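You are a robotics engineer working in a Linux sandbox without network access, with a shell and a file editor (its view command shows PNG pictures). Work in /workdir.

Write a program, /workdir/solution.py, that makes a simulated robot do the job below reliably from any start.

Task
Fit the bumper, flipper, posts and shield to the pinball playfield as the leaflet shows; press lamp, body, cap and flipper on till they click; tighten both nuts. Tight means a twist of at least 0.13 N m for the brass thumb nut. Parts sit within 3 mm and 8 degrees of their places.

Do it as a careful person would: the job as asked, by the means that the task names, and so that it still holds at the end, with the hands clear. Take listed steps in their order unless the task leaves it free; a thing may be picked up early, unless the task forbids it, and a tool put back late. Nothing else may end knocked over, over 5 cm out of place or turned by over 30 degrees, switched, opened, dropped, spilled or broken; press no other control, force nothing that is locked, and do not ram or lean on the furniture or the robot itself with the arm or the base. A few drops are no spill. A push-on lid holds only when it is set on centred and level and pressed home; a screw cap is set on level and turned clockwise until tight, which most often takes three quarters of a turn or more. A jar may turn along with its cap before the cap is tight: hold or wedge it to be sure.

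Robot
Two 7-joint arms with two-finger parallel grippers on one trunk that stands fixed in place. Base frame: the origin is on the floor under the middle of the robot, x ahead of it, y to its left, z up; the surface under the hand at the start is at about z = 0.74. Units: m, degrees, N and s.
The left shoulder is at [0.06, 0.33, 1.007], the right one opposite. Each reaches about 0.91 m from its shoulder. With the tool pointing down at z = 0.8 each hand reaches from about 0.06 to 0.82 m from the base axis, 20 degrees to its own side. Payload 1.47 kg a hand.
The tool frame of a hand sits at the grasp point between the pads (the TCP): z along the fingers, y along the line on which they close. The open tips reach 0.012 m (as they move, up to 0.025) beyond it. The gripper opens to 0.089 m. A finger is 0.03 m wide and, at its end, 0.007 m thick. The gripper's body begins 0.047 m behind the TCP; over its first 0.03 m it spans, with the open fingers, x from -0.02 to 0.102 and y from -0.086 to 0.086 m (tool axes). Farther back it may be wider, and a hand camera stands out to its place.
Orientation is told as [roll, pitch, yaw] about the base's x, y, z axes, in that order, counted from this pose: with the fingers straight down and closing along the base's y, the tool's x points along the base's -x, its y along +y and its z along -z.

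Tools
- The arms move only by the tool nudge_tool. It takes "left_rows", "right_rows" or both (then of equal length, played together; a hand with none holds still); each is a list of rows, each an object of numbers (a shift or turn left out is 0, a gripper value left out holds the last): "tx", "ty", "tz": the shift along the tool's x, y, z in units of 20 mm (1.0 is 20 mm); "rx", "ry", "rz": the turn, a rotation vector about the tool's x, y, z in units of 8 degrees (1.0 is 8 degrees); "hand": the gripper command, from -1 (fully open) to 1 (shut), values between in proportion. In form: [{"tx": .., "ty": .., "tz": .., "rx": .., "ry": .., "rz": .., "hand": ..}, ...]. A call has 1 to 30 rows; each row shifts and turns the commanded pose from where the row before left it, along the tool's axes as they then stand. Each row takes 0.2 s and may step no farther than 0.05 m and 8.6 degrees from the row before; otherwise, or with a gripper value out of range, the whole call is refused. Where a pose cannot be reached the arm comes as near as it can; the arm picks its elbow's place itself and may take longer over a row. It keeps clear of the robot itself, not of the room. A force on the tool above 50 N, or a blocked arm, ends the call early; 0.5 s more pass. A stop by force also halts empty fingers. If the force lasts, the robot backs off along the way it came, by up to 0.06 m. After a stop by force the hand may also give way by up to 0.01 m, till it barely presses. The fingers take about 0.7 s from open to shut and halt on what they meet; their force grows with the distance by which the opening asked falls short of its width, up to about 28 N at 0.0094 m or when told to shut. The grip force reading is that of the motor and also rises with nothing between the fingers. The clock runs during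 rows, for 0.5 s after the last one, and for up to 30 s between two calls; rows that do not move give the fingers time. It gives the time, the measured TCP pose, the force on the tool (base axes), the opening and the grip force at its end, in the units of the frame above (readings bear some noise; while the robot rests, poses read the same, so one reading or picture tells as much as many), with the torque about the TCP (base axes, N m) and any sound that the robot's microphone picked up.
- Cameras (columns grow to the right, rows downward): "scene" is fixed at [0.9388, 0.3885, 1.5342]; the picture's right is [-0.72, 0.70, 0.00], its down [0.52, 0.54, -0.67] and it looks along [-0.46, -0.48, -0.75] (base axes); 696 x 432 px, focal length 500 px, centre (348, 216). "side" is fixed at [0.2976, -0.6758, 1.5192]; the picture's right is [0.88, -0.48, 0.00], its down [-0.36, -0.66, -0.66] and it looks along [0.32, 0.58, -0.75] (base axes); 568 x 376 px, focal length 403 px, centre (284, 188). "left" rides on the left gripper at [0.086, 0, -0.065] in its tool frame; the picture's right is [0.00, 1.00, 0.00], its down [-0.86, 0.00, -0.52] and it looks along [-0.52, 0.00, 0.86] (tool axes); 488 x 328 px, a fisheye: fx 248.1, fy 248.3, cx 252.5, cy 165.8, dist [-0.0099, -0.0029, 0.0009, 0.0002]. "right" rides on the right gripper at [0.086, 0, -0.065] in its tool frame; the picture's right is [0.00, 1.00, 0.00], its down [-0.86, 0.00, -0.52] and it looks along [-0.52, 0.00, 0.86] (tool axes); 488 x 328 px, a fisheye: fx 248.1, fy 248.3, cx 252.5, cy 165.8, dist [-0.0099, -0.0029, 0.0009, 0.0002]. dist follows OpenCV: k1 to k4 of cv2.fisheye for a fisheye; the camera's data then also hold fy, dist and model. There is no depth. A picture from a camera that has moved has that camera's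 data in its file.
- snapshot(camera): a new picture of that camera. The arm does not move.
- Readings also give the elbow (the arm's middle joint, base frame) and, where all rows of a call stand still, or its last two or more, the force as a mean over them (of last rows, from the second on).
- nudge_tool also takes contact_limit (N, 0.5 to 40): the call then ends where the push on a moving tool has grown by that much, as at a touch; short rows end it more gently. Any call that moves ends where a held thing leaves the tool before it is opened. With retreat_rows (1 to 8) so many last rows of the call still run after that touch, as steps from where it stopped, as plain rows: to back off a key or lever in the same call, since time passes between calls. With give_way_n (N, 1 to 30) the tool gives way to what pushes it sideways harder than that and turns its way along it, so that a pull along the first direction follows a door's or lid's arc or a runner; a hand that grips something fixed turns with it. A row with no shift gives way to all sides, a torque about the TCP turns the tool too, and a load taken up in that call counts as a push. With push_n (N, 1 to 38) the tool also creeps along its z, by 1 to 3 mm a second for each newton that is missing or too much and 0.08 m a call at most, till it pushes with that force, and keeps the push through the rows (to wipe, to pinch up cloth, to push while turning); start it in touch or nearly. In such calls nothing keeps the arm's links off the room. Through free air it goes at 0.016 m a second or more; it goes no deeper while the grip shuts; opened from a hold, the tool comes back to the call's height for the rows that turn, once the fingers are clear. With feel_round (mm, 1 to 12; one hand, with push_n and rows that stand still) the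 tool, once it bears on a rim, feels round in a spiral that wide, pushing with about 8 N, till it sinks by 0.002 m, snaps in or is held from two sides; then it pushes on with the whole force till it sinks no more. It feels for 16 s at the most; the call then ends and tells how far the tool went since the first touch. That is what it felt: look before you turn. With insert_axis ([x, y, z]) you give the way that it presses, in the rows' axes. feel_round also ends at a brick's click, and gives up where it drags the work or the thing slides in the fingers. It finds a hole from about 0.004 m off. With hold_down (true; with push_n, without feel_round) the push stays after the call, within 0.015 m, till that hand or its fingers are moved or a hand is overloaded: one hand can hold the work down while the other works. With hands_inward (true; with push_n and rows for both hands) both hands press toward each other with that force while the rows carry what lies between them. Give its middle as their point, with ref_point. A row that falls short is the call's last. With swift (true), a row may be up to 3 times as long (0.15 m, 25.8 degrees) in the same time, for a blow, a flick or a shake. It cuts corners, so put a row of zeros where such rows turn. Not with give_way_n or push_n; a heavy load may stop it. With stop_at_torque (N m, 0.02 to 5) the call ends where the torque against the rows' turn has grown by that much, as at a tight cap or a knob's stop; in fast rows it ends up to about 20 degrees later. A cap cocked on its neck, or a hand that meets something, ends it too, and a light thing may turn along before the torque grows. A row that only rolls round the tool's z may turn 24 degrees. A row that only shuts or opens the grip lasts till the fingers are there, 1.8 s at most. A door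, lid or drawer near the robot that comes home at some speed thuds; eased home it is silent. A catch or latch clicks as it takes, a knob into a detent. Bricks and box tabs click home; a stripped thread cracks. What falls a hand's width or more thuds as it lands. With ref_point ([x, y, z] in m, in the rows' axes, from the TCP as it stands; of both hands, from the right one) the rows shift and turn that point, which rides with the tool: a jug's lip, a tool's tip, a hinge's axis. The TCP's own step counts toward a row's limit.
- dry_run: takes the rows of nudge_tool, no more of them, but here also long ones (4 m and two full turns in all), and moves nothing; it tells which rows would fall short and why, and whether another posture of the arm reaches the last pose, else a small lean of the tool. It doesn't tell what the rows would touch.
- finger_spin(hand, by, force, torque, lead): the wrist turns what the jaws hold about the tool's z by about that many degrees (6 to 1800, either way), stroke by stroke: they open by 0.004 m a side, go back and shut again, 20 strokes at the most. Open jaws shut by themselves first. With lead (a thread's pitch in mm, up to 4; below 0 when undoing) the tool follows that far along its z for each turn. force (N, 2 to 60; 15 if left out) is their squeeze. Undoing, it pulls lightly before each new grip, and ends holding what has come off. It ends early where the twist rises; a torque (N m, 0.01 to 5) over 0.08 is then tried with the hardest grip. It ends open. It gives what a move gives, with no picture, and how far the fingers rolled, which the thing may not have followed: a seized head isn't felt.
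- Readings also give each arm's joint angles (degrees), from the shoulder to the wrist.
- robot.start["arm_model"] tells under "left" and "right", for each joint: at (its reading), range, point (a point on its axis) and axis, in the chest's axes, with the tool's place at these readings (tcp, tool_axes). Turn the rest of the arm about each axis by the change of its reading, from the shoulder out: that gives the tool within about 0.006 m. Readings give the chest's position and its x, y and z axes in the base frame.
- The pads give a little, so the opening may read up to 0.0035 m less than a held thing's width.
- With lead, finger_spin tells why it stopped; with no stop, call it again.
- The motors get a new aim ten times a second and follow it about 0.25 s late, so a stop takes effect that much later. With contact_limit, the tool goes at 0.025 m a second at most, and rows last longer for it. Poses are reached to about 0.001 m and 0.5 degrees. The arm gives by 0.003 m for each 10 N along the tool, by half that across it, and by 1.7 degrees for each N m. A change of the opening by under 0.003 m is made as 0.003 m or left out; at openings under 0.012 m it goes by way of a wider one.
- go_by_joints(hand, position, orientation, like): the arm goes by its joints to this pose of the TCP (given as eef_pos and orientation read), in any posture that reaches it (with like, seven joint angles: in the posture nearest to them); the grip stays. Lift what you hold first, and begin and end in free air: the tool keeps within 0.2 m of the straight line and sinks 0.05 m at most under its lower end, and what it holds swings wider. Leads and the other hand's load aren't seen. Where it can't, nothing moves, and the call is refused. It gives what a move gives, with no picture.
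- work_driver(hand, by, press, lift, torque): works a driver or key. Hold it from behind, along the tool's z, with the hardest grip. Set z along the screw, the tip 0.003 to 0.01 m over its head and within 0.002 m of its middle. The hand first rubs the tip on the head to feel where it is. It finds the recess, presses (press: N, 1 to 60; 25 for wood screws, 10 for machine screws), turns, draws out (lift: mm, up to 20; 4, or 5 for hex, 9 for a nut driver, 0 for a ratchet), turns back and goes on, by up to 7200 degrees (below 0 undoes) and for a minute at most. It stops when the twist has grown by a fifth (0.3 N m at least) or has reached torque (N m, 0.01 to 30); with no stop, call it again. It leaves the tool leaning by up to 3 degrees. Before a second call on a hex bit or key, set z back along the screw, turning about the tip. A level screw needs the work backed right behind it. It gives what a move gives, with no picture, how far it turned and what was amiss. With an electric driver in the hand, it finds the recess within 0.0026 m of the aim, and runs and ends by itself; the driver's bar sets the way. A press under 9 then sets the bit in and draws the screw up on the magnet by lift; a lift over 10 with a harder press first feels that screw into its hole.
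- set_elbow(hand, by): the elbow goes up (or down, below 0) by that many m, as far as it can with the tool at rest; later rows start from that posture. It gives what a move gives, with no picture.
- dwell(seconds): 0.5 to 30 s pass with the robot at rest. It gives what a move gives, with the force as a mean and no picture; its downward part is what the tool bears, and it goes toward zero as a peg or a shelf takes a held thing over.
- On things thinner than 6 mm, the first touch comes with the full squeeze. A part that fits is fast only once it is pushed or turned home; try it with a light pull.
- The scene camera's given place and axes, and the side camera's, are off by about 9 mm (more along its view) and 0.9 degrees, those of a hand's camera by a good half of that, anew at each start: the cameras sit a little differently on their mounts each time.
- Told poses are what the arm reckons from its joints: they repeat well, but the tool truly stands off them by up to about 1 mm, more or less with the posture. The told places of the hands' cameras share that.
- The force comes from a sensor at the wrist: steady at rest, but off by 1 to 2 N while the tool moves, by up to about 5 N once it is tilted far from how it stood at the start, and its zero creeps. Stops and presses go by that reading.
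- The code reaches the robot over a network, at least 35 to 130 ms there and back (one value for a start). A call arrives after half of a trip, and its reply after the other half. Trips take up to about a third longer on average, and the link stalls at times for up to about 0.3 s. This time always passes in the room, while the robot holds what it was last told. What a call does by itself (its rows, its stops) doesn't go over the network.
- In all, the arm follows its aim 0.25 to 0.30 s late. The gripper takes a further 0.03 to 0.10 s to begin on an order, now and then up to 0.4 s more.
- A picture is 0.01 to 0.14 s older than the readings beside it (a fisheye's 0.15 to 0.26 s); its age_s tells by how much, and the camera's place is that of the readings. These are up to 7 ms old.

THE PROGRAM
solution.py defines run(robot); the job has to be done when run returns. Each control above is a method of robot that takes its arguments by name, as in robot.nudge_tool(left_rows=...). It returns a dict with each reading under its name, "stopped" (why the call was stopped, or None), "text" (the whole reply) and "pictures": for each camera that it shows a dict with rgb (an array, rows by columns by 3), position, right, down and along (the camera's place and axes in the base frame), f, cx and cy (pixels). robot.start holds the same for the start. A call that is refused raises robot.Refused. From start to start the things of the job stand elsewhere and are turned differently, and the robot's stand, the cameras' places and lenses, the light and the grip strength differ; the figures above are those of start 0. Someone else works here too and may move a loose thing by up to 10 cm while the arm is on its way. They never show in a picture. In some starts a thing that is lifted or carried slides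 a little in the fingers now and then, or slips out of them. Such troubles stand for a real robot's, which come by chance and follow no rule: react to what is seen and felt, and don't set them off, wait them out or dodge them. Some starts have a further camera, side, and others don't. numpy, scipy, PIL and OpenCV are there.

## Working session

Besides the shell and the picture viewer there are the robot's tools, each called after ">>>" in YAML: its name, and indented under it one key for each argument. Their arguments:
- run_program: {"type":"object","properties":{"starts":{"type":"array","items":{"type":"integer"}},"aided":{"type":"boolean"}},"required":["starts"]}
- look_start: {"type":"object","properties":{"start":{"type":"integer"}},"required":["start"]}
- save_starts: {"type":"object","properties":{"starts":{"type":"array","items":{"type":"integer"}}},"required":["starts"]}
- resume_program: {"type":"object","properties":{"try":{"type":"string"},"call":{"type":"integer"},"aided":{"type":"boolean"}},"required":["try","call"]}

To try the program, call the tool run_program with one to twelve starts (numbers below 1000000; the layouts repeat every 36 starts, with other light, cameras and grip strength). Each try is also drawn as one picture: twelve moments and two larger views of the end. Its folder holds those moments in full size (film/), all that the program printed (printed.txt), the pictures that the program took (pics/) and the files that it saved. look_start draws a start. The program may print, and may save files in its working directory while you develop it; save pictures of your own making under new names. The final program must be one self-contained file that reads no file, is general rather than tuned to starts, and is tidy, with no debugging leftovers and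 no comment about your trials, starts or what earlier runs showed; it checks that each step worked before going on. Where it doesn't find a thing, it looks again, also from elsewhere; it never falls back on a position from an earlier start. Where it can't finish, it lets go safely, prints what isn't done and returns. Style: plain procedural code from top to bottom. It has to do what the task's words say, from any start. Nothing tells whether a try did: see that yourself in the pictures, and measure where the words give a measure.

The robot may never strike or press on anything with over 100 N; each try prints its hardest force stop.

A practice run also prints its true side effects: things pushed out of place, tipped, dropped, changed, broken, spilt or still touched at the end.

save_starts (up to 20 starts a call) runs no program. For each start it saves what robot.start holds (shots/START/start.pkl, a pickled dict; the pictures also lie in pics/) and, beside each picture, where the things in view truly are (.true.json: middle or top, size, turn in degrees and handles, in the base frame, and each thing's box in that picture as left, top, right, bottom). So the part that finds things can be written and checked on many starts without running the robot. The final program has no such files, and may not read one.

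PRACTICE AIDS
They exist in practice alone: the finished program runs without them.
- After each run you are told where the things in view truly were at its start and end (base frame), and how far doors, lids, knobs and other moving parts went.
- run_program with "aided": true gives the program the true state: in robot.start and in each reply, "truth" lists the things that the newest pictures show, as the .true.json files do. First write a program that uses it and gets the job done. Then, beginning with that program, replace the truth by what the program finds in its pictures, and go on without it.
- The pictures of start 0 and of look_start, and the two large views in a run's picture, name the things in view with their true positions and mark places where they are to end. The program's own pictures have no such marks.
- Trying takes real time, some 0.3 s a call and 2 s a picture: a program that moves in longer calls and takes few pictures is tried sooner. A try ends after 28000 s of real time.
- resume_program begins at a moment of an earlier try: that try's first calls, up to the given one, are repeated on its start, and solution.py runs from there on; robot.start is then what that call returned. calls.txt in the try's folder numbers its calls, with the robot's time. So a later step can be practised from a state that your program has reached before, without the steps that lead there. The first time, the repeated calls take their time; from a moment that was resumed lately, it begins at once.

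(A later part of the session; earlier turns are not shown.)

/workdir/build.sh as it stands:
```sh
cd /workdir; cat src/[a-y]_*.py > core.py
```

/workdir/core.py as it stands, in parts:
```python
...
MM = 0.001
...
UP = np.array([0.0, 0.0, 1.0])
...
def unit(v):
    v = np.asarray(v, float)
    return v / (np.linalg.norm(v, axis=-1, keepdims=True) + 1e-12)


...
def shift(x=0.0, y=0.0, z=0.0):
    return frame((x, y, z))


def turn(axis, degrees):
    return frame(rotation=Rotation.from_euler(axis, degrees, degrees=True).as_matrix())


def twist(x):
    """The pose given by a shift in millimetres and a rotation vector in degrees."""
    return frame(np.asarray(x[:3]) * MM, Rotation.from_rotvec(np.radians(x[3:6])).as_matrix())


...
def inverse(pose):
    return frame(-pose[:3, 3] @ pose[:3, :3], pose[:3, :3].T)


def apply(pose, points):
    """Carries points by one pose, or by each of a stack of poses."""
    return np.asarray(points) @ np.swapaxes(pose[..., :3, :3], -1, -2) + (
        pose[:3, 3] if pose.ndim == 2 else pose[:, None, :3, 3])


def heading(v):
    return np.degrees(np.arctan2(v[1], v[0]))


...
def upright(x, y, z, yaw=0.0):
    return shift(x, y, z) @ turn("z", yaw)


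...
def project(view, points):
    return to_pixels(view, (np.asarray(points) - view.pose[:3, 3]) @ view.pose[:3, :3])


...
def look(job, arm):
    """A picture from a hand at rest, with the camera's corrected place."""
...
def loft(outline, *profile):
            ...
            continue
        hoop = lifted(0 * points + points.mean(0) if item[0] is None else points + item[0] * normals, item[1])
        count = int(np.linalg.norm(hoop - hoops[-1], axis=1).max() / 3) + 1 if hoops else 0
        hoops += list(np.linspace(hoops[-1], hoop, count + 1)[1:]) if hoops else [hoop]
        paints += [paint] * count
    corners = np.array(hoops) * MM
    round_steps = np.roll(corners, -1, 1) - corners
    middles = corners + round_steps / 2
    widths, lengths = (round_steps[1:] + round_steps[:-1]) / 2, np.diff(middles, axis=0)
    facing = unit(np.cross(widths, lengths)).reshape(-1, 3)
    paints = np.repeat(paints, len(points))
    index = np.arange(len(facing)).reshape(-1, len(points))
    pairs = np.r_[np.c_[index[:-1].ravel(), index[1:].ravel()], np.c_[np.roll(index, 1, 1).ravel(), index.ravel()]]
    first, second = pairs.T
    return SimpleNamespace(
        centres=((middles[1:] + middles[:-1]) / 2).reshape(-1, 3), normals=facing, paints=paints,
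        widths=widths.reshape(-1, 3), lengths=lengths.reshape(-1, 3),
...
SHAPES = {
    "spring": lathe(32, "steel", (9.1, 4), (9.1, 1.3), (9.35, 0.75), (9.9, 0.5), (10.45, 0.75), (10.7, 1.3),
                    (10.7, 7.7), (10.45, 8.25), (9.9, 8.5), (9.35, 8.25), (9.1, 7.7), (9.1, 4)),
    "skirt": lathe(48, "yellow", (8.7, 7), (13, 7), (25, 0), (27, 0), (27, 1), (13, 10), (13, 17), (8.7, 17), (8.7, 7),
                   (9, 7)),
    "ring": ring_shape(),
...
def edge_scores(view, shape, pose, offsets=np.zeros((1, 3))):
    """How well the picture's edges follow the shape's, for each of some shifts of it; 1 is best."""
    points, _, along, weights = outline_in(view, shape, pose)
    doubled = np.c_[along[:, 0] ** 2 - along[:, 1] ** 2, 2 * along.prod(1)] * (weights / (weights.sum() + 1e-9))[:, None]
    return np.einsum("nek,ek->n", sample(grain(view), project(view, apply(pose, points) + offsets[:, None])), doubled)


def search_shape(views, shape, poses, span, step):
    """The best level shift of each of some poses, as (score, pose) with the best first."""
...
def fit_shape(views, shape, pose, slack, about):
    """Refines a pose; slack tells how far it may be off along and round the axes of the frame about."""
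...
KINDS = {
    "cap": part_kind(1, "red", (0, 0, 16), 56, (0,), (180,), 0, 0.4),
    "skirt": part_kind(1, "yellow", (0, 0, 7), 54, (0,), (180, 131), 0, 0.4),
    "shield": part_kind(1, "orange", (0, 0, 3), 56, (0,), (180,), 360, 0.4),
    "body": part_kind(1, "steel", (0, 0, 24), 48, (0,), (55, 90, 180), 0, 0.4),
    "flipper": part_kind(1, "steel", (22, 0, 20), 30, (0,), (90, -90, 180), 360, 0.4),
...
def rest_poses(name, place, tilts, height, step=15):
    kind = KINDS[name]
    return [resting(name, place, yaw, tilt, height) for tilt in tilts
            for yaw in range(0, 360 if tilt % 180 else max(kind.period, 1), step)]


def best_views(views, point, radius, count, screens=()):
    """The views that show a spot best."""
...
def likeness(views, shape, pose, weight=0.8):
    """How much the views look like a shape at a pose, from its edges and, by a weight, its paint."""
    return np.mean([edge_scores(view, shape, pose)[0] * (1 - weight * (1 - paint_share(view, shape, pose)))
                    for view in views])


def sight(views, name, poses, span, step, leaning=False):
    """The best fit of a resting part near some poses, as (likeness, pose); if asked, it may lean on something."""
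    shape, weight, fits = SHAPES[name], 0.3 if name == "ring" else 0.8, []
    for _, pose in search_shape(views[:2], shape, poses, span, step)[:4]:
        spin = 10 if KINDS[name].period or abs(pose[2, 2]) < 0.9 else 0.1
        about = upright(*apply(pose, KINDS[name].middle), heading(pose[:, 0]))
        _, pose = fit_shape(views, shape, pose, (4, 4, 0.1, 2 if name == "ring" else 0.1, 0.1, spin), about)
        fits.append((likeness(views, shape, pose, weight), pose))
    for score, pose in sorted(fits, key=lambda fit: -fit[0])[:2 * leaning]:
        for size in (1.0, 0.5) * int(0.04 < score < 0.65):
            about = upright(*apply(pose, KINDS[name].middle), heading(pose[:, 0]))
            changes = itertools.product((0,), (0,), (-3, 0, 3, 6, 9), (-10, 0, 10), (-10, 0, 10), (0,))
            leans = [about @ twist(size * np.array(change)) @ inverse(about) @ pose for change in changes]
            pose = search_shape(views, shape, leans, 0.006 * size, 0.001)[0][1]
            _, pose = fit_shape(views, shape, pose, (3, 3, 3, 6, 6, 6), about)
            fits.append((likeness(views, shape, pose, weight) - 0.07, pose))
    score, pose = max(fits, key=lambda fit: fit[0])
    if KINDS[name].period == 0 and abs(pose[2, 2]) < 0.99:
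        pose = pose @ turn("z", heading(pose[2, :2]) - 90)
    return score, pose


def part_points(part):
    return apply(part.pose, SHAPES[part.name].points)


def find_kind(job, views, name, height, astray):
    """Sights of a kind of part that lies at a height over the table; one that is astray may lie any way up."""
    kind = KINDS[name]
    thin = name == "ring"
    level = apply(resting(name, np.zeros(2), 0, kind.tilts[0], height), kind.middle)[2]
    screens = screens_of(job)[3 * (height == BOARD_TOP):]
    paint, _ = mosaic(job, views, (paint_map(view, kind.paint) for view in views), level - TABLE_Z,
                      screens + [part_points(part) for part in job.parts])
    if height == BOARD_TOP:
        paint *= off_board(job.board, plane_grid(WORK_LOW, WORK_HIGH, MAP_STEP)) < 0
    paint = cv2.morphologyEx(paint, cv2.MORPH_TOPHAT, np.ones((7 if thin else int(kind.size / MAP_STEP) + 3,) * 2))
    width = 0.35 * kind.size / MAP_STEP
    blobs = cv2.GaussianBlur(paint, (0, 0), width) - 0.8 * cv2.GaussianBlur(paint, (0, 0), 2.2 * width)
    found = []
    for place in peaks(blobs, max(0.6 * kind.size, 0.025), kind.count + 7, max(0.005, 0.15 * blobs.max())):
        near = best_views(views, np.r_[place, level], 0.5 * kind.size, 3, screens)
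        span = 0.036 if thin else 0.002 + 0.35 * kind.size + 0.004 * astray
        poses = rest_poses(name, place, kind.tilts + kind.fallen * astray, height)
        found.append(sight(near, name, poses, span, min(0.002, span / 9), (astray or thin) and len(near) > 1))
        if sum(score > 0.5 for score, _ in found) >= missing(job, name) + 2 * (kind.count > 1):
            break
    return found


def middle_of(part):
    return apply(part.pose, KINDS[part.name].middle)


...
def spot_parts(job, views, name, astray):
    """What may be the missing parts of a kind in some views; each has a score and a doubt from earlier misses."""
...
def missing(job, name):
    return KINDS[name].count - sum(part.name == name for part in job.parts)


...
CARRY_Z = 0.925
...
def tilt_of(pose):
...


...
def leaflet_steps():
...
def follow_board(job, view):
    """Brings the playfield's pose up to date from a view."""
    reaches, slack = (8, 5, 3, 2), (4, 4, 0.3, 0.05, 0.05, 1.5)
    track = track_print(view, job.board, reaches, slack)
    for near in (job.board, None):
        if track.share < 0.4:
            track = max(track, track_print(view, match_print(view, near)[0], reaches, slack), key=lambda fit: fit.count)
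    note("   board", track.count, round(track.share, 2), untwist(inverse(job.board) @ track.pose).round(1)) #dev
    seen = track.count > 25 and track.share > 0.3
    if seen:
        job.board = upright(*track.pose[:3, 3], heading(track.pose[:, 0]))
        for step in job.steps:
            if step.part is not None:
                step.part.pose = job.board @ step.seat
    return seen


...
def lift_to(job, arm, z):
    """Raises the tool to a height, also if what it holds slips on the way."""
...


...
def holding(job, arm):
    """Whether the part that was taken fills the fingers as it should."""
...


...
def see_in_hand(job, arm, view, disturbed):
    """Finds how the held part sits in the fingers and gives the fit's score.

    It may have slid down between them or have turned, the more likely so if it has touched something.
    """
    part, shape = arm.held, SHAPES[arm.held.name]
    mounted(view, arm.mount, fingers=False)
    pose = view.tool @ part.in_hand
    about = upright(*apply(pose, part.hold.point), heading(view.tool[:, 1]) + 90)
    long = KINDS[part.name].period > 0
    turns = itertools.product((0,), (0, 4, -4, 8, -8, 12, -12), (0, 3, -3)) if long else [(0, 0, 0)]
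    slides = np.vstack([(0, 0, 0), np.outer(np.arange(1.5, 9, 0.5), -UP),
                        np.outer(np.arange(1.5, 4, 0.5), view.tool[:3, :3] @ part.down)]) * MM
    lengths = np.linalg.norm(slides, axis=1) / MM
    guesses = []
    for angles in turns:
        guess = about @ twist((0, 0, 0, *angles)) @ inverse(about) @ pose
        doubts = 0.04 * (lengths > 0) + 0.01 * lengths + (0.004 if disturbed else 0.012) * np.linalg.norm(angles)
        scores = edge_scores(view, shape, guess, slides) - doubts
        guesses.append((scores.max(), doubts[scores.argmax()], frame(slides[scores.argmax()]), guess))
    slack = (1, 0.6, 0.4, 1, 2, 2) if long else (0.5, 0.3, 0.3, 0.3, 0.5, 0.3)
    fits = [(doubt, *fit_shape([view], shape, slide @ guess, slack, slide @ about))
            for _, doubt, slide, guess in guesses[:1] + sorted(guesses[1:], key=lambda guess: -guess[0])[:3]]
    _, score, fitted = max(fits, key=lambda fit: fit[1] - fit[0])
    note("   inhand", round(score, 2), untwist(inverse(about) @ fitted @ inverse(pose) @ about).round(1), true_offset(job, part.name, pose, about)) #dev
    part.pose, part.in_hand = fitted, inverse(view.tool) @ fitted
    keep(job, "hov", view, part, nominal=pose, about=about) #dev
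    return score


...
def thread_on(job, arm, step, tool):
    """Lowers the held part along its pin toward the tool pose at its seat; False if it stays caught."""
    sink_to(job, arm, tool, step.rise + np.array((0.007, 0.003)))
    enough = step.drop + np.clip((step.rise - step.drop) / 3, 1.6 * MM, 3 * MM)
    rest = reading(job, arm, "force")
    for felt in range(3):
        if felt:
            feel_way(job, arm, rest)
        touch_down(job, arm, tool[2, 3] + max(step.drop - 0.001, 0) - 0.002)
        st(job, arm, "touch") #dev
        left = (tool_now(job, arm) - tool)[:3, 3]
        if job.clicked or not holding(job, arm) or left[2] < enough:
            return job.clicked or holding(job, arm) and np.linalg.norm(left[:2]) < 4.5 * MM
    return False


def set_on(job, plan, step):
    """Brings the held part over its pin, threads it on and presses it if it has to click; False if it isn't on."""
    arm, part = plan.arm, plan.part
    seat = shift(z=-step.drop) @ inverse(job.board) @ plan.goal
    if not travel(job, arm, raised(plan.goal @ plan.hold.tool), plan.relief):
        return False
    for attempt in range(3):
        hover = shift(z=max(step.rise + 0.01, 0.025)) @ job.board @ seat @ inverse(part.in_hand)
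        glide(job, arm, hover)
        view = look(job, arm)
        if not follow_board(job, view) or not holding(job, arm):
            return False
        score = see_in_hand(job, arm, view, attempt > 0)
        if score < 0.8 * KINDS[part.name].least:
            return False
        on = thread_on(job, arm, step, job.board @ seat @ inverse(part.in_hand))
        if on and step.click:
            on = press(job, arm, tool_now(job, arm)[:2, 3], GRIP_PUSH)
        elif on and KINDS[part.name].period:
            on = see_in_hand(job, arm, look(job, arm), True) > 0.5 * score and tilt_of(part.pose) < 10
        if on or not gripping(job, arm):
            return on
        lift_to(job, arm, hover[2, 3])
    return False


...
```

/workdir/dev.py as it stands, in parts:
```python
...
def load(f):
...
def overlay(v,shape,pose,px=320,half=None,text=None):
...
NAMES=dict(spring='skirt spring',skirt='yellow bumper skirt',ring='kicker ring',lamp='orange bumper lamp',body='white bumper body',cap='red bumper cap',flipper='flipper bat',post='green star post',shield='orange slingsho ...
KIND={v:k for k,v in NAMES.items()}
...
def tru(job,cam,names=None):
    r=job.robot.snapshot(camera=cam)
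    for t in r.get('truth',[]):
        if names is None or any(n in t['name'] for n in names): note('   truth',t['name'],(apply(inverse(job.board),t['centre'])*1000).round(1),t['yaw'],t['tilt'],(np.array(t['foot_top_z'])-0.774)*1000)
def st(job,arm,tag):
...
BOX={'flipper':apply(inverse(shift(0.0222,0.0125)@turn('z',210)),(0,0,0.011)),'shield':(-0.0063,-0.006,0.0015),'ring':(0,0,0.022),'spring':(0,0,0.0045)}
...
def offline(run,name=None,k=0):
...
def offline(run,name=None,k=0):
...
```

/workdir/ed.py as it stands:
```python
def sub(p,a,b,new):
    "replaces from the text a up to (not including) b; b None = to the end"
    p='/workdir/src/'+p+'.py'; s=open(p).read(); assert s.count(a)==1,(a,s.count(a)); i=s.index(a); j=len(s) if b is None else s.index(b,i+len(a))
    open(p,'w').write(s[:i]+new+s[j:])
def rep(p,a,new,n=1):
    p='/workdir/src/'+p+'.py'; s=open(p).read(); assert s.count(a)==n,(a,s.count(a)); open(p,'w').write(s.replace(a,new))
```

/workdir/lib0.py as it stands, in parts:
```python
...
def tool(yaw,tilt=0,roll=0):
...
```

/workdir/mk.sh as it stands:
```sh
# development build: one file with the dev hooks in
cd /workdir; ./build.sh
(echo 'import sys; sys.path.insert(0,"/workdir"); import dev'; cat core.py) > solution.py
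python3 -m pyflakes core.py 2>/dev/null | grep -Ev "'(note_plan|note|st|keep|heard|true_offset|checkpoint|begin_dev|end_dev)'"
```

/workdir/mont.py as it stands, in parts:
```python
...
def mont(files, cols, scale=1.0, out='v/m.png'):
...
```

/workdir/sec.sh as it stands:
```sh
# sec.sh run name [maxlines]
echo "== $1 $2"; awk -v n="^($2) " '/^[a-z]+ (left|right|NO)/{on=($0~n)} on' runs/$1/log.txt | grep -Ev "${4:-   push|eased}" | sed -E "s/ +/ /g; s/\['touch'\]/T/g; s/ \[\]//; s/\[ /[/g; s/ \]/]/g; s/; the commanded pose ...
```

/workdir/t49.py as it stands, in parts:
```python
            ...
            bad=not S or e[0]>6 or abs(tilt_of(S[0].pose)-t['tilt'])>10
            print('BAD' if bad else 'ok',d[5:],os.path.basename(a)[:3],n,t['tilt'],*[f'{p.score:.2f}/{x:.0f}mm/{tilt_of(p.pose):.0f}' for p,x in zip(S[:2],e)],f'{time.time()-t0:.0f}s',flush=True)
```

```bash
cd /workdir && cat > t50.py <<'E'
from dev import *
import builtins; builtins.note=lambda *a:None
ims=[]
for arg in sys.argv[1:]:
    d,k,n=arg.split(':'); fs=sorted(glob.glob(f'runs/{d}/*_close.pkl')); i=[os.path.basename(f)[:3] for f in fs].index(k); vs=[load(f) for f in fs[i:i+2]]
    job,_=offline(d); job.board=vs[0].board
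    c=min((np.array(t['centre']) for t in vs[1].truth if KIND.get(t['name'])==n),key=lambda c:np.linalg.norm(project(vs[0],c)-(250,130)))
    job.parts=[p for p in job.parts if np.linalg.norm(middle_of(p)-c)>0.02 and (p.name!=n or KINDS[n].count>1)]
    if not missing(job,n): job.parts=[p for p in job.parts if p.name!=n]
    t0=time.time(); S=sorted(spot_parts(job,vs,n,True),key=lambda p:-p.score)
    print(arg,*[f'{p.score:.2f}/{np.linalg.norm(middle_of(p)-c)*1e3:.0f}mm/{tilt_of(p.pose):.0f}' for p in S[:5]],f'{time.time()-t0:.0f}s')
    for v in vs: ims.append(overlay(v,SHAPES[n],S[0].pose,200,text=f'{d[4:]} {n} {S[0].score:.2f}'))
mont(ims,6)
E
python3 t50.py 018_start11:048:post 018_start4:022:spring 018_start5:027:ring 018_start6:022:spring 018_start6:030:ring 018_start4:027:ring
```

```text
018_start11:048:post 0.54/3mm/14 1s
018_start4:022:spring 0.57/131mm/90 0.44/183mm/0 0.20/156mm/90 0.20/164mm/90 0.15/108mm/90 2s
018_start5:027:ring 0.46/162mm/37 0.46/162mm/37 0.46/162mm/37 0.43/158mm/61 0.40/158mm/36 40s
018_start6:022:spring 0.54/404mm/90 0.35/202mm/90 0.34/152mm/90 0.32/249mm/90 0.29/78mm/90 2s
018_start6:030:ring 0.40/149mm/56 0.39/148mm/58 0.39/148mm/58 0.38/20mm/57 0.38/20mm/57 41s
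018_start4:027:ring 0.34/20mm/57 0.33/20mm/57 0.32/299mm/13 0.31/302mm/12 0.29/313mm/36 47s
```

View /workdir/v/m.png

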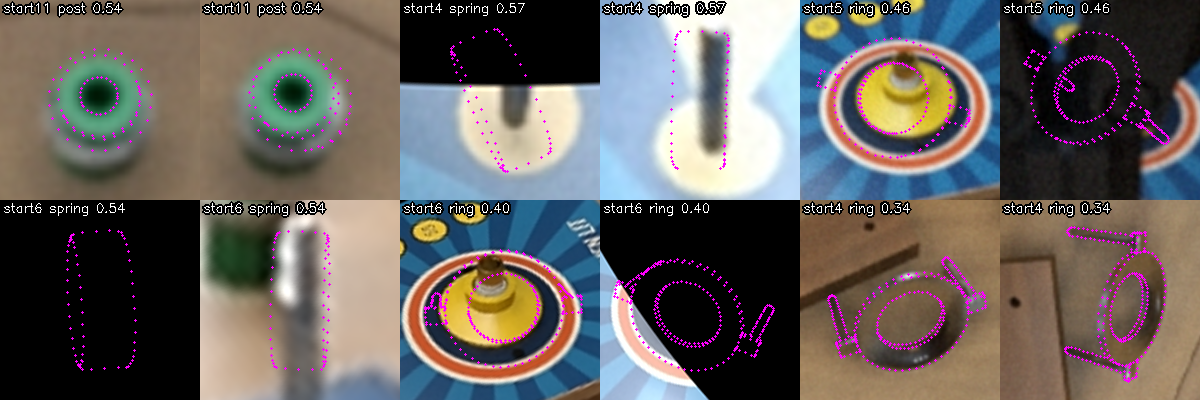

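```bash
cd /workdir && python3 - <<'E'
from ed import *
sub('f_find','''        near = best_views(views, np.r_[place, level]''','''        if sum(score > 0.5''','''        span = 0.036 if thin else 0.002 + 0.35 * kind.size + 0.004 * astray
        if any(score > 0.33 and np.linalg.norm(apply(pose, kind.middle)[:2] - place) < span for score, pose in found):
            continue
        near = best_views(views, np.r_[place, level], 0.5 * kind.size, 3, screens)
        stereo = np.ptp(unit([view.pose[:3, 3] - (*place, level) for view in near]), axis=0).max() > 0.15
        poses = rest_poses(name, place, kind.tilts + kind.fallen * astray, height)
        score, pose = sight(near, name, poses, span, min(0.002, span / 9), stereo and (astray or thin))
        found.append((score * (0.6 if astray and not stereo else 1.0), pose))
''')
rep('f_find','''    """Sights of a kind of part that lies at a height over the table; one that is astray may lie any way up."""''','''    """Sights of a kind of part that lies at a height over the table.

    One that is astray may lie any way up, and so it counts for less if it is seen from one side only.
    """''')
rep('f_find','[:2 * leaning]','[:2 if leaning else 0]')
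E
sh mk.sh; python3 t50.py 018_start11:048:post 018_start4:022:spring 018_start5:027:ring 018_start6:030:ring; cat lg.sh
```

```text
018_start11:048:post 0.31/3mm/0 0s
018_start4:022:spring 0.34/131mm/90 0.26/183mm/0 0.20/156mm/90 0.16/174mm/90 0.15/108mm/90 3s
018_start5:027:ring 0.32/20mm/57 0.28/162mm/37 0.28/162mm/37 0.28/162mm/37 0.26/158mm/61 42s
018_start6:030:ring 0.37/20mm/58 0.36/19mm/57 0.24/149mm/56 0.24/148mm/58 0.24/148mm/58 28s
# lg.sh N [grep -v pattern]
for d in $(sh /workdir/last.sh ${1:-1}); do echo "== $(basename $d)"; grep -Ev "${2:-^$}" $d/log.txt | sed -E "s/ +/ /g; s/\['touch'\]/T/g; s/ \[\]//; s/\[ /[/g; s/ \]/]/g"; done
```

>>> run_program:
  starts: [16,25]
  aided: true

```text
start 16: the program ran to its end; ended at 1398 s after 857 calls; force stops 0; side effects: none; picture: runs/021_start16/film.png
truly, at the start (base frame, m): pinball playfield piece middle [0.629, 0.06, 0.775], turned -2.0 degrees; skirt spring middle [0.589, 0.267, 0.744], turned 89.0 degrees; yellow bumper skirt middle [0.456, 0.287, 0.748], turned -93.0 degrees; kicker ring middle [0.77, 0.415, 0.753], turned 130.0 degrees; green star post middle [0.575, -0.146, 0.752], turned 155.0 degrees; green star post middle [0.654, -0.148, 0.752], turned -110.0 degrees; green star post middle [0.442, -0.021, 0.752], turned 141.0 degrees; orange slingshot shield middle [0.805, -0.097, 0.759], turned -60.0 degrees; orange bumper lamp middle [0.414, 0.464, 0.746], turned -113.0 degrees; white bumper body middle [0.565, 0.381, 0.755], turned -169.0 degrees; red bumper cap middle [0.518, 0.219, 0.75], turned -158.0 degrees; flipper bat middle [0.856, -0.214, 0.751], turned 163.0 degrees; brass thumb nut middle [0.708, -0.231, 0.746], turned 58.0 degrees; brass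 thumb nut middle [0.736, -0.148, 0.746], turned 167.0 degrees; drilled oak block middle [0.648, 0.38, 0.749], turned -76.0 degrees; cracked player middle [0.453, 0.581, 0.75], turned -76.0 degrees
truly, at the end (base frame, m): pinball playfield piece middle [0.63, 0.063, 0.775], turned -1.0 degrees; skirt spring middle [0.558, 0.084, 0.778], turned 58.0 degrees; yellow bumper skirt middle [0.558, 0.084, 0.785], turned -124.0 degrees; kicker ring middle [0.559, 0.086, 0.782], turned 179.0 degrees; green star post middle [0.732, 0.079, 0.786], turned -86.0 degrees; green star post middle [0.739, 0.122, 0.786], turned -81.0 degrees; green star post middle [0.689, 0.119, 0.786], turned 154.0 degrees; orange slingshot shield middle [0.714, 0.101, 0.799], turned -1.0 degrees; orange bumper lamp middle [0.558, 0.084, 0.812], turned 74.0 degrees; white bumper body middle [0.558, 0.084, 0.811], turned 159.0 degrees; red bumper cap middle [0.558, 0.084, 0.83], turned 170.0 degrees; flipper bat middle [0.694, 0.016, 0.787], turned -2.0 degrees; brass thumb nut middle [0.739, 0.122, 0.807], turned 38.0 degrees; brass thumb nut middle [0.732, 0.079, 0.807], turned 116.0 degrees; red player middle [0.346, 0.678, 0.75], turned -76.0 degrees; cracked player middle [0.453, 0.581, 0.75], turned -76.0 degrees
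All parts are fitted.

start 25: the program ran to its end; ended at 1195 s after 774 calls; force stops 0; side effects: none; picture: runs/021_start25/film.png
truly, at the start (base frame, m): pinball playfield piece middle [0.672, -0.131, 0.775], turned 75.0 degrees; skirt spring middle [0.536, -0.042, 0.744], turned 141.0 degrees; yellow bumper skirt middle [0.57, 0.211, 0.748], turned 47.0 degrees; kicker ring middle [0.776, 0.222, 0.762], turned -81.0 degrees; green star post middle [0.488, -0.215, 0.752], turned -52.0 degrees; green star post middle [0.685, -0.328, 0.752], turned 141.0 degrees; green star post middle [0.609, -0.466, 0.752], turned 19.0 degrees; orange slingshot shield middle [0.595, -0.321, 0.759], turned -95.0 degrees; orange bumper lamp middle [0.537, 0.134, 0.746], turned 115.0 degrees; white bumper body middle [0.652, 0.099, 0.755], turned 180.0 degrees; red bumper cap middle [0.524, 0.072, 0.75], turned -105.0 degrees; flipper bat middle [0.488, -0.418, 0.751], turned -80.0 degrees; brass thumb nut middle [0.71, -0.467, 0.746], turned 42.0 degrees; brass thumb nut middle [0.617, -0.39, 0.746], turned 67.0 degrees; round oak rest middle [0.6, -0.328, 0.749], turned -95.0 degrees
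truly, at the end (base frame, m): pinball playfield piece middle [0.664, -0.119, 0.775], turned 75.0 degrees; skirt spring middle [0.628, -0.184, 0.778], turned 127.0 degrees; yellow bumper skirt middle [0.628, -0.184, 0.785], turned 2.0 degrees; kicker ring middle [0.627, -0.183, 0.782], turned -105.0 degrees; green star post middle [0.632, 0.001, 0.786], turned -37.0 degrees; green star post middle [0.623, -0.048, 0.786], turned 172.0 degrees; green star post middle [0.673, -0.016, 0.786], turned -1.0 degrees; orange slingshot shield middle [0.646, -0.028, 0.799], turned 75.0 degrees; orange bumper lamp middle [0.627, -0.184, 0.812], turned 148.0 degrees; white bumper body middle [0.627, -0.184, 0.811], turned 124.0 degrees; red bumper cap middle [0.627, -0.184, 0.83], turned -134.0 degrees; flipper bat middle [0.725, -0.068, 0.787], turned 74.0 degrees; brass thumb nut middle [0.632, 0.001, 0.807], turned 26.0 degrees; brass thumb nut middle [0.673, -0.016, 0.807], turned 4.0 degrees
All parts are fitted.
```

```bash
cd /workdir && cat > br.sh <<'E'
# brief: the unusual lines of some runs
for d in "$@"; do echo "== $(basename $d)"; awk '/^[a-z]+ (left|right|NO)/{h=$0; p=0; if($0~/STAGE|NO PLAN/){print; p=1}; go=1; next} go && /MISS|refused|posture|found|doubt|FAILED|END|   grip|   down|!!|   top|   feel|strokes|tight/ && !/torque grew/ {if(!p && $0!~/END/){print h; p=1}; print} !go && /doubt|refused|posture|!!/ && !/ring/{print}' $d/log.txt | sed -E "s/ +/ /g; s/\['touch'\]/T/g; s/ \[\]//; s/\[ /[/g; s/ \]/]/g; s/; the commanded pose.*//; s/\['the (left|right) tool went.*//" | cut -c1-130 | head -${N:-40}; done
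E
sh br.sh runs/021_*; grep -h seated runs/021_*/log.txt | awk '{printf "%s ",$2}'
```

```text
== 021_start16
calib right 6 [-3.7 -1.8 -6.9 -0.8 0.5 0.6]
 found cap 0.86 [0.518 0.218 0.756] 0 
 found skirt 0.74 [0.456 0.287 0.747] 0 
 found shield 0.72 [0.813 -0.1 0.761] 0 
 found body 0.62 [0.565 0.381 0.764] 0 
 found flipper 0.71 [0.852 -0.214 0.76] 0 
 found post 0.63 [0.441 -0.021 0.755] 0 
 found post 0.46 [0.653 -0.148 0.755] 0 
 found post 0.4 [0.574 -0.147 0.755] 0 
 found nut 0.7 [0.736 -0.148 0.75] 0 
 found nut 0.62 [0.707 -0.231 0.75] 0 
 found lamp 0.41 [0.414 0.468 0.746] 90 
 doubt ring 0.32 [0.782 0.424 0.764] 57
 doubt ring 0.18 [0.45 0.558 0.764] 58
 found ring 0.35 [0.782 0.424 0.764] 57 
 found spring 0.45 [0.588 0.266 0.745] 0 
ring left STAGE rough c2.3 w5/19 az-50 t10 r-15 > az-20 t10 r-15 tilt 57>57 t 205.6 n 125
 found ring 0.37 [0.673 0.217 0.764] 57 true [0.5 -0.5 0.8] tilt 57
lamp left direct c6.0 w13/27 az74 t0 > az73 t90 tilt 90>0 t 309.6 n 173
 top [-72.5 20.2 51.4] F [-0.2 0.1 1.] op 0.0 T
cap left direct c1.3 w56/70 az-0 t-0 > az-32 t-0 tilt 0>0 t 405.8 n 245
 top [-71.6 19.7 67.] F [-0.1 0.3 1.] op 0.0 T
flipper right STAGE c2.6 w24/38 az13 t20 > az-45 t20 tilt 0>0 t 456.9 n 288
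 found flipper 0.83 [0.429 0.156 0.76] 0 true [0.3 0.3 -0.2] tilt 0
post left direct c2.2 w15/29 az-45 t10 > az-17 t10 tilt 0>0 t 600.4 n 366
 MISS False 0.0296
 found post 0.52 [0.617 -0.095 0.752] 4 true [0.5 0.3 2.9] tilt 0
post left direct c2.5 w15/29 az-151 t5 r-5 > az-33 t9 r-4 tilt 4>0 t 622.9 n 382
 feel [98.3 22.9 -3.] F [-0.2 0.6 1.6] op 0.0143 
 feel [98.9 20.6 -4.5] F [0. 0.6 0.2] op 0.0143 
 feel [99.6 21.1 -4.5] F [0. 0.6 0.7] op 0.0143 
nut right direct c4.1 w19/33 az60 t29 > az29 t29 tilt 0>0 t 774.9 n 479
 strokes left 96 10 0.0333
 tight 0.3 turns 5.87
nut right direct c5.7 w19/33 az105 t36 > az29 t36 tilt 0>0 t 1058.2 n 651
 MISS True 0.0195
 found nut 0.69 [0.707 -0.231 0.75] 0 true [0.6 -0.7 -0.5] tilt 0
nut left direct c8.0 w19/33 az-60 t45 > az-61 t45 tilt 0>0 t 1115.6 n 685
 strokes left 96 10 0.0263
 tight 0.3 turns 6.03
== 021_start25
calib right 6 [6. -7.1 3.9 -0.1 -0.4 -0.4]
 found cap 0.85 [0.524 0.071 0.756] 0 
 found skirt 0.76 [0.57 0.211 0.747] 0 
 found shield 0.74 [0.6 -0.328 0.761] 0 
 found body 0.74 [0.652 0.099 0.764] 0 
 found flipper 0.74 [0.489 -0.42 0.76] 0 
 found post 0.66 [0.488 -0.214 0.755] 0 
 found post 0.54 [0.685 -0.327 0.755] 0 
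 found post 0.47 [0.608 -0.466 0.755] 0 
 found nut 0.72 [0.616 -0.39 0.75] 0 
 found nut 0.67 [0.709 -0.467 0.75] 0 
 found lamp 0.47 [0.539 0.13 0.746] 90 
 doubt ring 0.56 [0.777 0.221 0.782] 3
 found ring 0.74 [0.778 0.221 0.782] 1 
 found spring 0.57 [0.535 -0.043 0.745] 0 
lamp left STAGE c4.7 w13/27 az-66 t-29 > az45 t-29 tilt 90>90 t 224.6 n 153
 found lamp 0.57 [0.536 0.225 0.746] 90 true [0.4 -0.3 0.4] tilt 90
lamp left direct c5.4 w13/27 az-136 t64 > az90 t-26 tilt 90>0 t 267.4 n 177
 top [-71.2 19.1 51.6] F [-0.2 0.1 1.1] op 0.0 T
body right direct c1.8 w48/62 az75 t10 > az14 t10 tilt 0>0 t 332.5 n 223
 top [-72.6 19.5 53.2] F [-0.4 -0.1 0.5] op 0.0369 T
 !! 265 ['stopped in row 7 (right hand): the held thing left the tool
cap right direct c1.3 w56/70 az45 t-0 > az14 t-0 tilt 0>0 t 389.1 n 266
 top [-71.5 19.6 67.3] F [-0.1 0. 0.3] op 0.0 T
flipper right direct c3.9 w77/88 az-140 t10 > az14 t10 tilt 0>0 t 442.6 n 310
 feel [86.9 -32.2 7.9] F [-0.1 0.5 0.9] op 0.0756 
 feel [82.7 -30.1 7.6] F [-0.2 0.2 1.4] op 0.0756 
 feel [86.2 -31. 7.9] F [-0.4 0.7 1.3] op 0.0756 
 feel [92.2 -26. 8.1] F [1. 1. 3.9] op 0.0756 
 feel [86.6 -32. 7.2] F [-0.7 0.7 1.2] op 0.0756 
 feel [91.4 -30.1 6.7] F [-3.8 -4. 7.8] op 0.0756 
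 MISS True 0.0756
 found flipper 0.87 [0.49 -0.421 0.76] 0 true [-0.2 -0.3 -0.2] tilt 0
flipper right direct c8.1 w77/88 az-140 t36 > az14 t36 tilt 0>0 t 589.4 n 400
 feel [90.3 -31.9 1.6] F [2.3 1.4 3.2] op 0.0756 
 top [98.3 -44.1 27.6] F [-0.5 0. 0.9] op 0.0 T
post right direct c1.8 w15/29 az-15 t-0 > az31 t-0 tilt 0>0 t 685.9 n 459
 !! 468 ['stopped in row 4 (right hand): the held thing left the tool
 MISS False 0.0
 found post 0.66 [0.596 -0.483 0.755] 0 true [0.3 -0.3 0.] tilt 0
0.63 0.84 0.67 0.23 0.87 0.84 0.73 0.56 0.6 0.57 0.79 0.56 0.91 0.59 0.81 0.68 0.36 0.8 0.84 0.84 0.59 0.64 0.66 0.79 0.63 0.57 
```

```bash
cd /workdir && sed -i 's#/^\[a-z\]+ (left|right|NO)/{h#/^[a-z]+ (left|right|NO) (direct|STAGE|PLAN)/{h#' br.sh; sh sec.sh 021_start16 post 30 | sed -n 8,28p; sh sec.sh 021_start16 nut 200 "stroke|torque grew" | sed -n 2,16p; sh sec.sh 021_start25 flipper 60 "push|eased|shove|feel"; sh br.sh runs/021_start25 | tail -8
```

```text
 seated 0.56 true [0.9 1.9 0.1] tilt 0
post left direct c2.2 w15/29 az-45 t10 > az-17 t10 tilt 0>0 t 600.4 n 366
 resight 0.02 [-7. -2.3 -0. -0. -0. -0.]
 MISS False 0.0296
 found post 0.52 [0.617 -0.095 0.752] 4 true [0.5 0.3 2.9] tilt 0
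post left direct c2.5 w15/29 az-151 t5 r-5 > az-33 t9 r-4 tilt 4>0 t 622.9 n 382
 resight 0.47 [-0.9 -1.6 -0.1 0. 0. 0.]
 board 205 0.79 [0. 0.2 0.1 -0. 0. 0.]
 inhand 0.3 [-0.9 0.2 0.3 -0. -0.2 -0.] true [2.9 1.4 3.9] tilt 4
 touch [102.3 17.8 33.1] F [0. 0.6 0.7] op 0.0143 T
 shove [102.2 17.8 33.1] F [-0.6 0.2 6.] op 0.0143
 feel [98.3 22.9 -3.] F [-0.2 0.6 1.6] op 0.0143 ['the left tool went since the first touch: [-0.0028, 0.005, -0.0361]', 'stopped in row 3 (left hand)
 touch [98.9 22.9 -2.2] F [0.2 0.5 0.3] op 0.0143
 board 215 0.81 [0.4 1.5 0. -0. 0. 0.6]
 inhand 0.26 [-0.1 -0.1 -1.4 0. -0.1 0.] true [3.3 0.9 2.9] tilt 2
 touch [102.4 17.8 31.5] F [0.1 0.7 0.9] op 0.0143 T
 shove [102.1 18. 31.4] F [-1.4 1.3 7.] op 0.0143
 feel [98.9 20.6 -4.5] F [0. 0.6 0.2] op 0.0143 ['the left tool went since the first touch: [-0.0037, 0.0034, -0.036]', 'stopped in row 3 (left hand):
 touch [99. 20.7 -2.4] F [0.2 0.6 0.2] op 0.0143
 board 210 0.8 [-0.4 0.5 -0.1 -0. 0. 0.2]
 inhand 0.32 [0.1 -0.2 -0. 0.1 -0. 0.] true [3.9 1.1 4.3] tilt 2
nut right direct c4.1 w19/33 az60 t29 > az29 t29 tilt 0>0 t 774.9 n 479
 resight 0.56 [-0.3 1. 0. 0. -0. -0.]
 board 49 0.57 [-0.2 -0.2 -0. -0. -0. 0.1]
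 inhand 0.45 [-0.3 0.2 -0. 0. -0. 0.] true [0.1 -0.7 0.2] tilt 0
 touch [102. 18. 30.6] F [-0.2 0.5 -0.3] op 0.02 T
 board 81 0.82 [0.4 -0.2 0.1 -0. 0. -0.2]
 seated 0.56 true [0.2 -0.3 3.5] tilt 0
 board 210 0.77 [-0.2 -1.5 -0.9 -0. -0. -0.1]
 tight 0.3 turns 5.87
nut right direct c5.7 w19/33 az105 t36 > az29 t36 tilt 0>0 t 1058.2 n 651
 resight 0.75 [0.4 0.6 -0. -0. 0. -0.]
 board 43 0.11 [150.9 -5.8 0. -0. 0. 171.5]
 MISS True 0.0195
 set down [83.6 -291.8 -34.] F [-0.2 0. 0.2] op 0.0195 T
 found nut 0.69 [0.707 -0.231 0.75] 0 true [0.6 -0.7 -0.5] tilt 0
== 021_start25 flipper
flipper right direct c3.9 w77/88 az-140 t10 > az14 t10 tilt 0>0 t 442.6 n 310
 resight 0.69 [0.1 -0.4 -0. -0. -0. 0.1]
 board 94 0.6 [-0. 0.5 -0.1 -0. 0. -0.]
 inhand 0.61 [-0.9 0.5 -0.5 1. 10.8 1.] true [-0.3 0.8 2.3] tilt 2
 touch [87.7 -34.3 15.3] F [-1. -0.2 0.5] op 0.0756 T
 touch [86.9 -32.2 7.9] F [0. 0.3 0.6] op 0.0756 T
 touch [82.9 -30.3 7.6] F [-0.6 -0.6 -0.5] op 0.0756 T
 board 62 0.57 [-4.1 1.9 0.2 -0. -0. 0.2]
 inhand 0.64 [-0.7 0.4 -0.2 -0.1 2.4 1.4] true [-0.7 -0. 2.8] tilt 12
 touch [88.1 -33.3 14.9] F [-1.1 -0.2 0.4] op 0.0756 T
 touch [86.2 -31. 7.9] F [-0.3 -0.4 0.3] op 0.0756 T
 touch [92.2 -26. 8.] F [-0.1 0. 0.6] op 0.0756 T
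 board 64 0.59 [5.7 5.9 0.2 -0. -0. -0.5]
 inhand 0.62 [-0.1 -0.3 0.1 -0.3 -0.5 -0.5] true [0.4 -0.4 3.4] tilt 14
 touch [88.3 -33.5 14.2] F [-1. -0.4 0.3] op 0.0756 T
 touch [86.6 -32. 7.2] F [-0.4 0.1 0.3] op 0.0756 T
 touch [91.4 -30. 6.7] F [0.1 -0.3 0.5] op 0.0756 T
 MISS True 0.0756
 set down [-339.8 66.2 -35.2] F [-0.4 0.1 0.2] op 0.0756 T
 found flipper 0.87 [0.49 -0.421 0.76] 0 true [-0.2 -0.3 -0.2] tilt 0
flipper right direct c8.1 w77/88 az-140 t36 > az14 t36 tilt 0>0 t 589.4 n 400
 resight 0.87 [-0.2 -0.4 0. -0. 0. -0.]
 board 48 0.52 [4.6 1.1 -0.1 0. -0. 0.3]
 inhand 0.59 [-0.8 0.2 -0.2 1. 5.5 0.7] true [-1.7 0.3 1.4] tilt 4
 touch [88.2 -33.8 15.] F [-0.7 -0.3 -0.2] op 0.0756 T
 touch [87.1 -33.3 7.7] F [-0.8 -0.9 0.] op 0.0756 T
 touch [90.1 -31.6 1.5] F [-0.9 -0.4 2.] op 0.0756
 pressed 20 False
 board 78 0.7 [1.8 1.3 -0.1 -0. -0. 1.1]
 seated 0.84 true [-0.2 -0.9 0.2] tilt 3
 board 151 0.86 [0.2 -0.1 0.2 -0. -0. 0.1]
 top [98.3 -44.1 27.6] F [-0.5 0. 0.9] op 0.0 T
 pressed 27 True
 found post 0.66 [0.596 -0.483 0.755] 0 true [0.3 -0.3 0.] tilt 0
nut right direct c1.8 w19/33 az-0 t0 > az-44 t-0 tilt 0>0 t 844.8 n 568
 strokes right 240 0 0.0333
 tight 0.3 turns 5.91
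nut right direct c1.8 w19/33 az-15 t0 > az-14 t0 tilt 0>0 t 1007.2 n 661
 strokes left 192 0 0.0333
 tight 0.3 turns 6.03
END clock 1195.2 real 1285 cpu 47
```

```bash
cd /workdir && cat > t51.py <<'E'
from dev import *
ims=[]
for f in sys.argv[1:]:
    v=load(f); sh=SHAPES[v.name]; about=v.about; pose=v.nominal; print(f)
    for r in (-4,0,4,8,12):
        g=about@turn('y',r)@inverse(about)@pose; zs=np.arange(-4,4.1,0.25); s=edge_scores(v,sh,g,np.outer(zs,UP)*MM); S=shift(z=zs[s.argmax()]*MM)
        sc,p=fit_shape([v],sh,S@g,(1,.6,.4,1,.1,2),S@about); print(' ',r,zs[s.argmax()],round(s.max(),2),round(sc,2),end=';')
        if r in(0,12): ims.append(overlay(v,sh,p,400,text=f'{r} {sc:.2f}')[80:320])
    print()
mont(ims,2)
E
python3 t51.py $(ls runs/021_start25/*flipper_hov.pkl | sed -n '1p;4p')
```

```text
runs/021_start25/046_flipper_hov.pkl
  -4 2.75 0.82 0.86;  0 3.0 0.75 0.77;  4 3.25 0.71 0.73;  8 3.5 0.61 0.63;  12 2.75 0.59 0.58;
runs/021_start25/052_flipper_hov.pkl
  -4 2.5 0.74 0.73;  0 3.5 0.74 0.77;  4 4.0 0.72 0.72;  8 4.0 0.56 0.59;  12 4.0 0.45 0.45;
```

View /workdir/v/m.png

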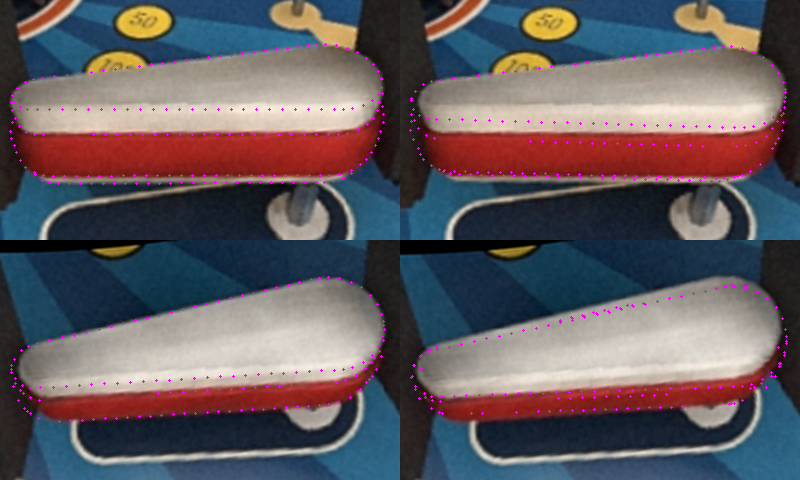

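```bash
cd /workdir && python3 - <<'E'
from ed import *
sub('j_hand','''    turns = itertools.product((0,), (0, 4''','''    lengths =''','''    pitches = (0, 4, -4, 8, -8, 12, -12)[:7 if disturbed else 3]
    turns = itertools.product((0,), pitches, (0, 3, -3)) if long else [(0, 0, 0)]
    ways = ((-UP, 9), (UP, 4), (view.tool[:3, :3] @ part.down, 4))
    slides = np.vstack([(0, 0, 0)] + [np.outer(np.arange(1.5, most, 0.5), way) for way, most in ways]) * MM
''')
rep('j_hand','np.linalg.norm(left[:2]) < 4.5 * MM','np.linalg.norm(left[:2]) < 7.5 * MM')
rep('j_hand','''        if not follow_board(job, view) or not holding(job, arm):
            return False
''','''        seen = follow_board(job, view)
        if not seen:
            lift_to(job, arm, CARRY_Z)
            seen = follow_board(job, look(job, arm))
        if not seen or not holding(job, arm):
            return False
''')
sub('f_find','''    for score, pose in sorted(fits, key=lambda fit: -fit[0])''','''    if KINDS[name].period == 0 and abs(pose[2, 2]) < 0.99:''','''    fits.sort(key=lambda fit: -fit[0])
    leans = [leaned(views, name, pose) for score, pose in fits[:2] if leaning and 0.04 < score and fits[0][0] < 0.6]
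    fits += [(likeness(views, shape, pose, weight) - 0.07, pose) for pose in leans if pose is not None]
    score, pose = max(fits, key=lambda fit: fit[0])
''')
rep('f_find','''def sight(views, name''','''def leaned(views, name, rest):
    """The best fit of a part that leans on something beside a resting pose, or None if it shows no such lean."""
    shape, pose = SHAPES[name], rest
    for size in (1.0, 0.5):
        about = upright(*apply(pose, KINDS[name].middle), heading(pose[:, 0]))
        changes = itertools.product((0,), (0,), (-3, 0, 3, 6, 9), (-10, 0, 10), (-10, 0, 10), (0,))
        leans = [about @ twist(size * np.array(change)) @ inverse(about) @ pose for change in changes]
        _, pose = search_shape(views, shape, leans, 0.006 * size, 0.001)[0]
        _, pose = fit_shape(views, shape, pose, (3, 3, 3, 6, 6, 6), about)
    heights, before = (apply(placed, shape.points)[:, 2] for placed in (pose, rest))
    return pose if heights.min() > before.min() - 2.5 * MM and abs(heights - before).max() > 4 * MM else None


def sight(views, name''')
rep('i_look','''    """Brings the playfield's pose up to date from a view."""
''','''    """Brings the playfield's pose up to date from a view; False if too little of its print shows."""
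    view = SimpleNamespace(**{**vars(view), "clear": view.clear.copy()})
    held = job.arms[view.hand].held
    covers = [part_points(step.part) for step in job.steps if step.part]
    for points in covers + ([apply(view.tool @ held.in_hand, SHAPES[held.name].points)] if held else []):
        cv2.fillConvexPoly(view.clear, cv2.convexHull(np.int32(project(view, points).round())), 0)
''')
E
sh mk.sh; cat > t52.py <<'E'
from dev import *
import builtins,collections; builtins.note=lambda *a:None; builtins.keep=lambda *a,**k:None; builtins.true_offset=lambda *a:''
R=collections.defaultdict(list); B=[]
for d in sys.argv[1:]:
    fs=sorted(glob.glob(f'{d}/*.pkl'))
    for a,f in zip(fs,fs[1:]):
        if not(a.endswith('pre.pkl') and f.endswith('hov.pkl')): continue
        v=load(f)
        if not hasattr(v,'nominal'): continue
        pre=pickle.load(open(a,'rb')); part=SimpleNamespace(name=v.name,in_hand=inverse(v.tool)@v.nominal,down=-pre['tool'][2,:3],hold=SimpleNamespace(point=apply(inverse(v.nominal),v.about[:3,3])))
        arm=SimpleNamespace(held=part,mount=inverse(v.told)@v.pose)
        S=leaflet_steps(); k=min((k for k in range(13) if S[k].name==v.name),key=lambda k:np.linalg.norm((v.board@S[k].seat-v.nominal)[:2,3]))
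        for s in S[:k]: s.part=SimpleNamespace(name=s.name,pose=v.board@s.seat)
        job=SimpleNamespace(board=pre['board'],steps=S,arms={v.hand:arm}); builtins.note=lambda *a:B.append((a[2],a[1],d[5:],v.name,a[3][[0,1,5]])); follow_board(job,v); builtins.note=lambda *a:None
        sc=see_in_hand(None,arm,v,False); c=apply(part.pose,BOX.get(v.name,(0,0,SHAPES[v.name].points[:,2].max()/2)))
        T=[t for t in v.truth if t['name']==NAMES[v.name]]
        if not T: continue
        t=min(T,key=lambda t:np.linalg.norm(t['centre']-c)); e=(t['centre']-c)*1e3; R[v.name].append((np.hypot(*e[:2]),abs(e[2]),abs(tilt_of(part.pose)-t['tilt']),sc))
        if R[v.name][-1][0]>2.5 or abs(e[2])>2.3 or R[v.name][-1][2]>3: print(f[5:],round(sc,2),e.round(1),round(tilt_of(part.pose)),t['tilt'])
for n,r in R.items(): print(n,len(r),np.mean(r,0).round(2),np.min(r,0)[3].round(2))
print(*sorted(B,key=lambda b:b[0])[:6],sep='\n'); print(sorted(int(b[1]) for b in B)[:12])
E
python3 t52.py runs/020_* runs/021_* | sed 's/np.float64//g; s/np.int64//g'; python3 t50.py 020_start25:111:shield 020_start25:053:flipper 021_start16:$(ls runs/021_start16 | grep close | sed -n 7p | cut -c1-3):post
```

```text
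020_start17/022_spring_hov.pkl 0.46 [ 0.  -1.4  2.5] 1 0
020_start23/030_ring_hov.pkl 0.14 [-5.6 -0.2 -2.4] 4 12
021_start16/058_post_hov.pkl 0.31 [ 3.2 -0.5  2.3] 0 4
spring 13 [1.17 0.75 0.31 0.48] 0.43
skirt 14 [0.73 0.22 0.53 0.57] 0.52
ring 12 [1.19 0.74 0.96 0.61] 0.14
lamp 11 [0.97 0.4  0.64 0.42] 0.27
body 19 [0.9  0.31 0.22 0.72] 0.66
cap 12 [0.63 0.58 0.54 0.82] 0.75
flipper 12 [0.86 0.51 1.11 0.74] 0.56
post 36 [0.98 0.39 0.42 0.42] 0.3
shield 12 [0.84 0.45 0.99 0.75] 0.66
nut 26 [0.83 0.33 0.35 0.59] 0.4
((0.51), (36), '020_start16', 'nut', array([ 0.9, -0.5,  0.2]))
((0.55), (57), '021_start16', 'nut', array([-0.2, -0.3,  0.2]))
((0.57), (108), '020_start16', 'shield', array([-0.4,  1.2,  0. ]))
((0.58), (203), '020_start21', 'post', array([ 0.9,  0.9, -0.2]))
((0.58), (121), '020_start21', 'shield', array([-0.4,  0.5,  0.1]))
((0.58), (99), '021_start16', 'shield', array([-0.3,  1.4,  0.1]))
[36, 49, 57, 65, 98, 99, 108, 121, 133, 136, 138, 138]
020_start25:111:shield 0.50/10mm/180 0.31/18mm/180 0.24/21mm/180 0.23/18mm/180 0.22/15mm/180 37s
020_start25:053:flipper 0.64/9mm/90 0.15/130mm/0 0.14/112mm/180 0.13/405mm/90 0.13/177mm/180 23s
021_start16:055:post 0.47/3mm/0 0.47/63mm/0 0.28/225mm/0 0.21/299mm/90 0.17/217mm/90 2s
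```

```bash
cd /workdir && cat > /tmp/p.py <<'E'
import sys; sys.path.insert(0,'/workdir')
import core,inspect
src=inspect.getsource(core.leaned).replace("    return pose if","    print('lean',round(tilt_of(rest)),round(tilt_of(pose)),round(before.min(),4),round(heights.min(),4),round(abs(heights-before).max(),4),round(likeness(views,shape,rest),2),round(likeness(views,shape,pose),2))\n    return pose if")
exec(src,vars(core)); exec(open('/workdir/t50.py').read())
print([ (t['centre'],t['tilt'],t['foot_top_z']) for t in vs[1].truth if 'shield' in t['name'] or 'rest' in t['name']])
E
python3 /tmp/p.py 020_start25:111:shield
```

```text
lean 180 174 0.758 0.744 0.0141 0.31 0.44
lean 180 166 0.758 0.7408 0.0174 0.28 0.52
lean 180 166 0.758 0.7396 0.0186 0.23 0.56
lean 180 168 0.758 0.7418 0.0164 0.2 0.35
lean 180 166 0.758 0.7407 0.0175 0.22 0.52
lean 180 162 0.758 0.7426 0.0156 0.19 0.35
lean 180 174 0.758 0.7441 0.014 0.24 0.44
lean 180 166 0.758 0.7408 0.0174 0.24 0.53
lean 180 162 0.758 0.7451 0.0132 0.22 0.29
lean 180 163 0.758 0.7469 0.0114 0.15 0.44
lean 180 166 0.74 0.7392 0.0156 0.5 0.56
lean 180 176 0.74 0.7399 0.0043 0.45 0.44
lean 180 179 0.7739 0.7714 0.0026 0.14 0.14
lean 180 167 0.774 0.76 0.0141 0.11 0.12
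lean 180 170 0.774 0.7704 0.0102 0.11 0.1
lean 180 165 0.774 0.7653 0.0104 0.09 0.08
lean 180 179 0.774 0.7714 0.0026 0.14 0.14
lean 180 179 0.774 0.7725 0.0017 0.12 0.13
020_start25:111:shield 0.50/10mm/180 0.31/18mm/180 0.24/21mm/180 0.23/18mm/180 0.22/15mm/180 37s
[([0.64, -0.307, 0.744], 6, [0.74, 0.749]), ([0.6, -0.328, 0.749], 0, [0.74, 0.758])]
```

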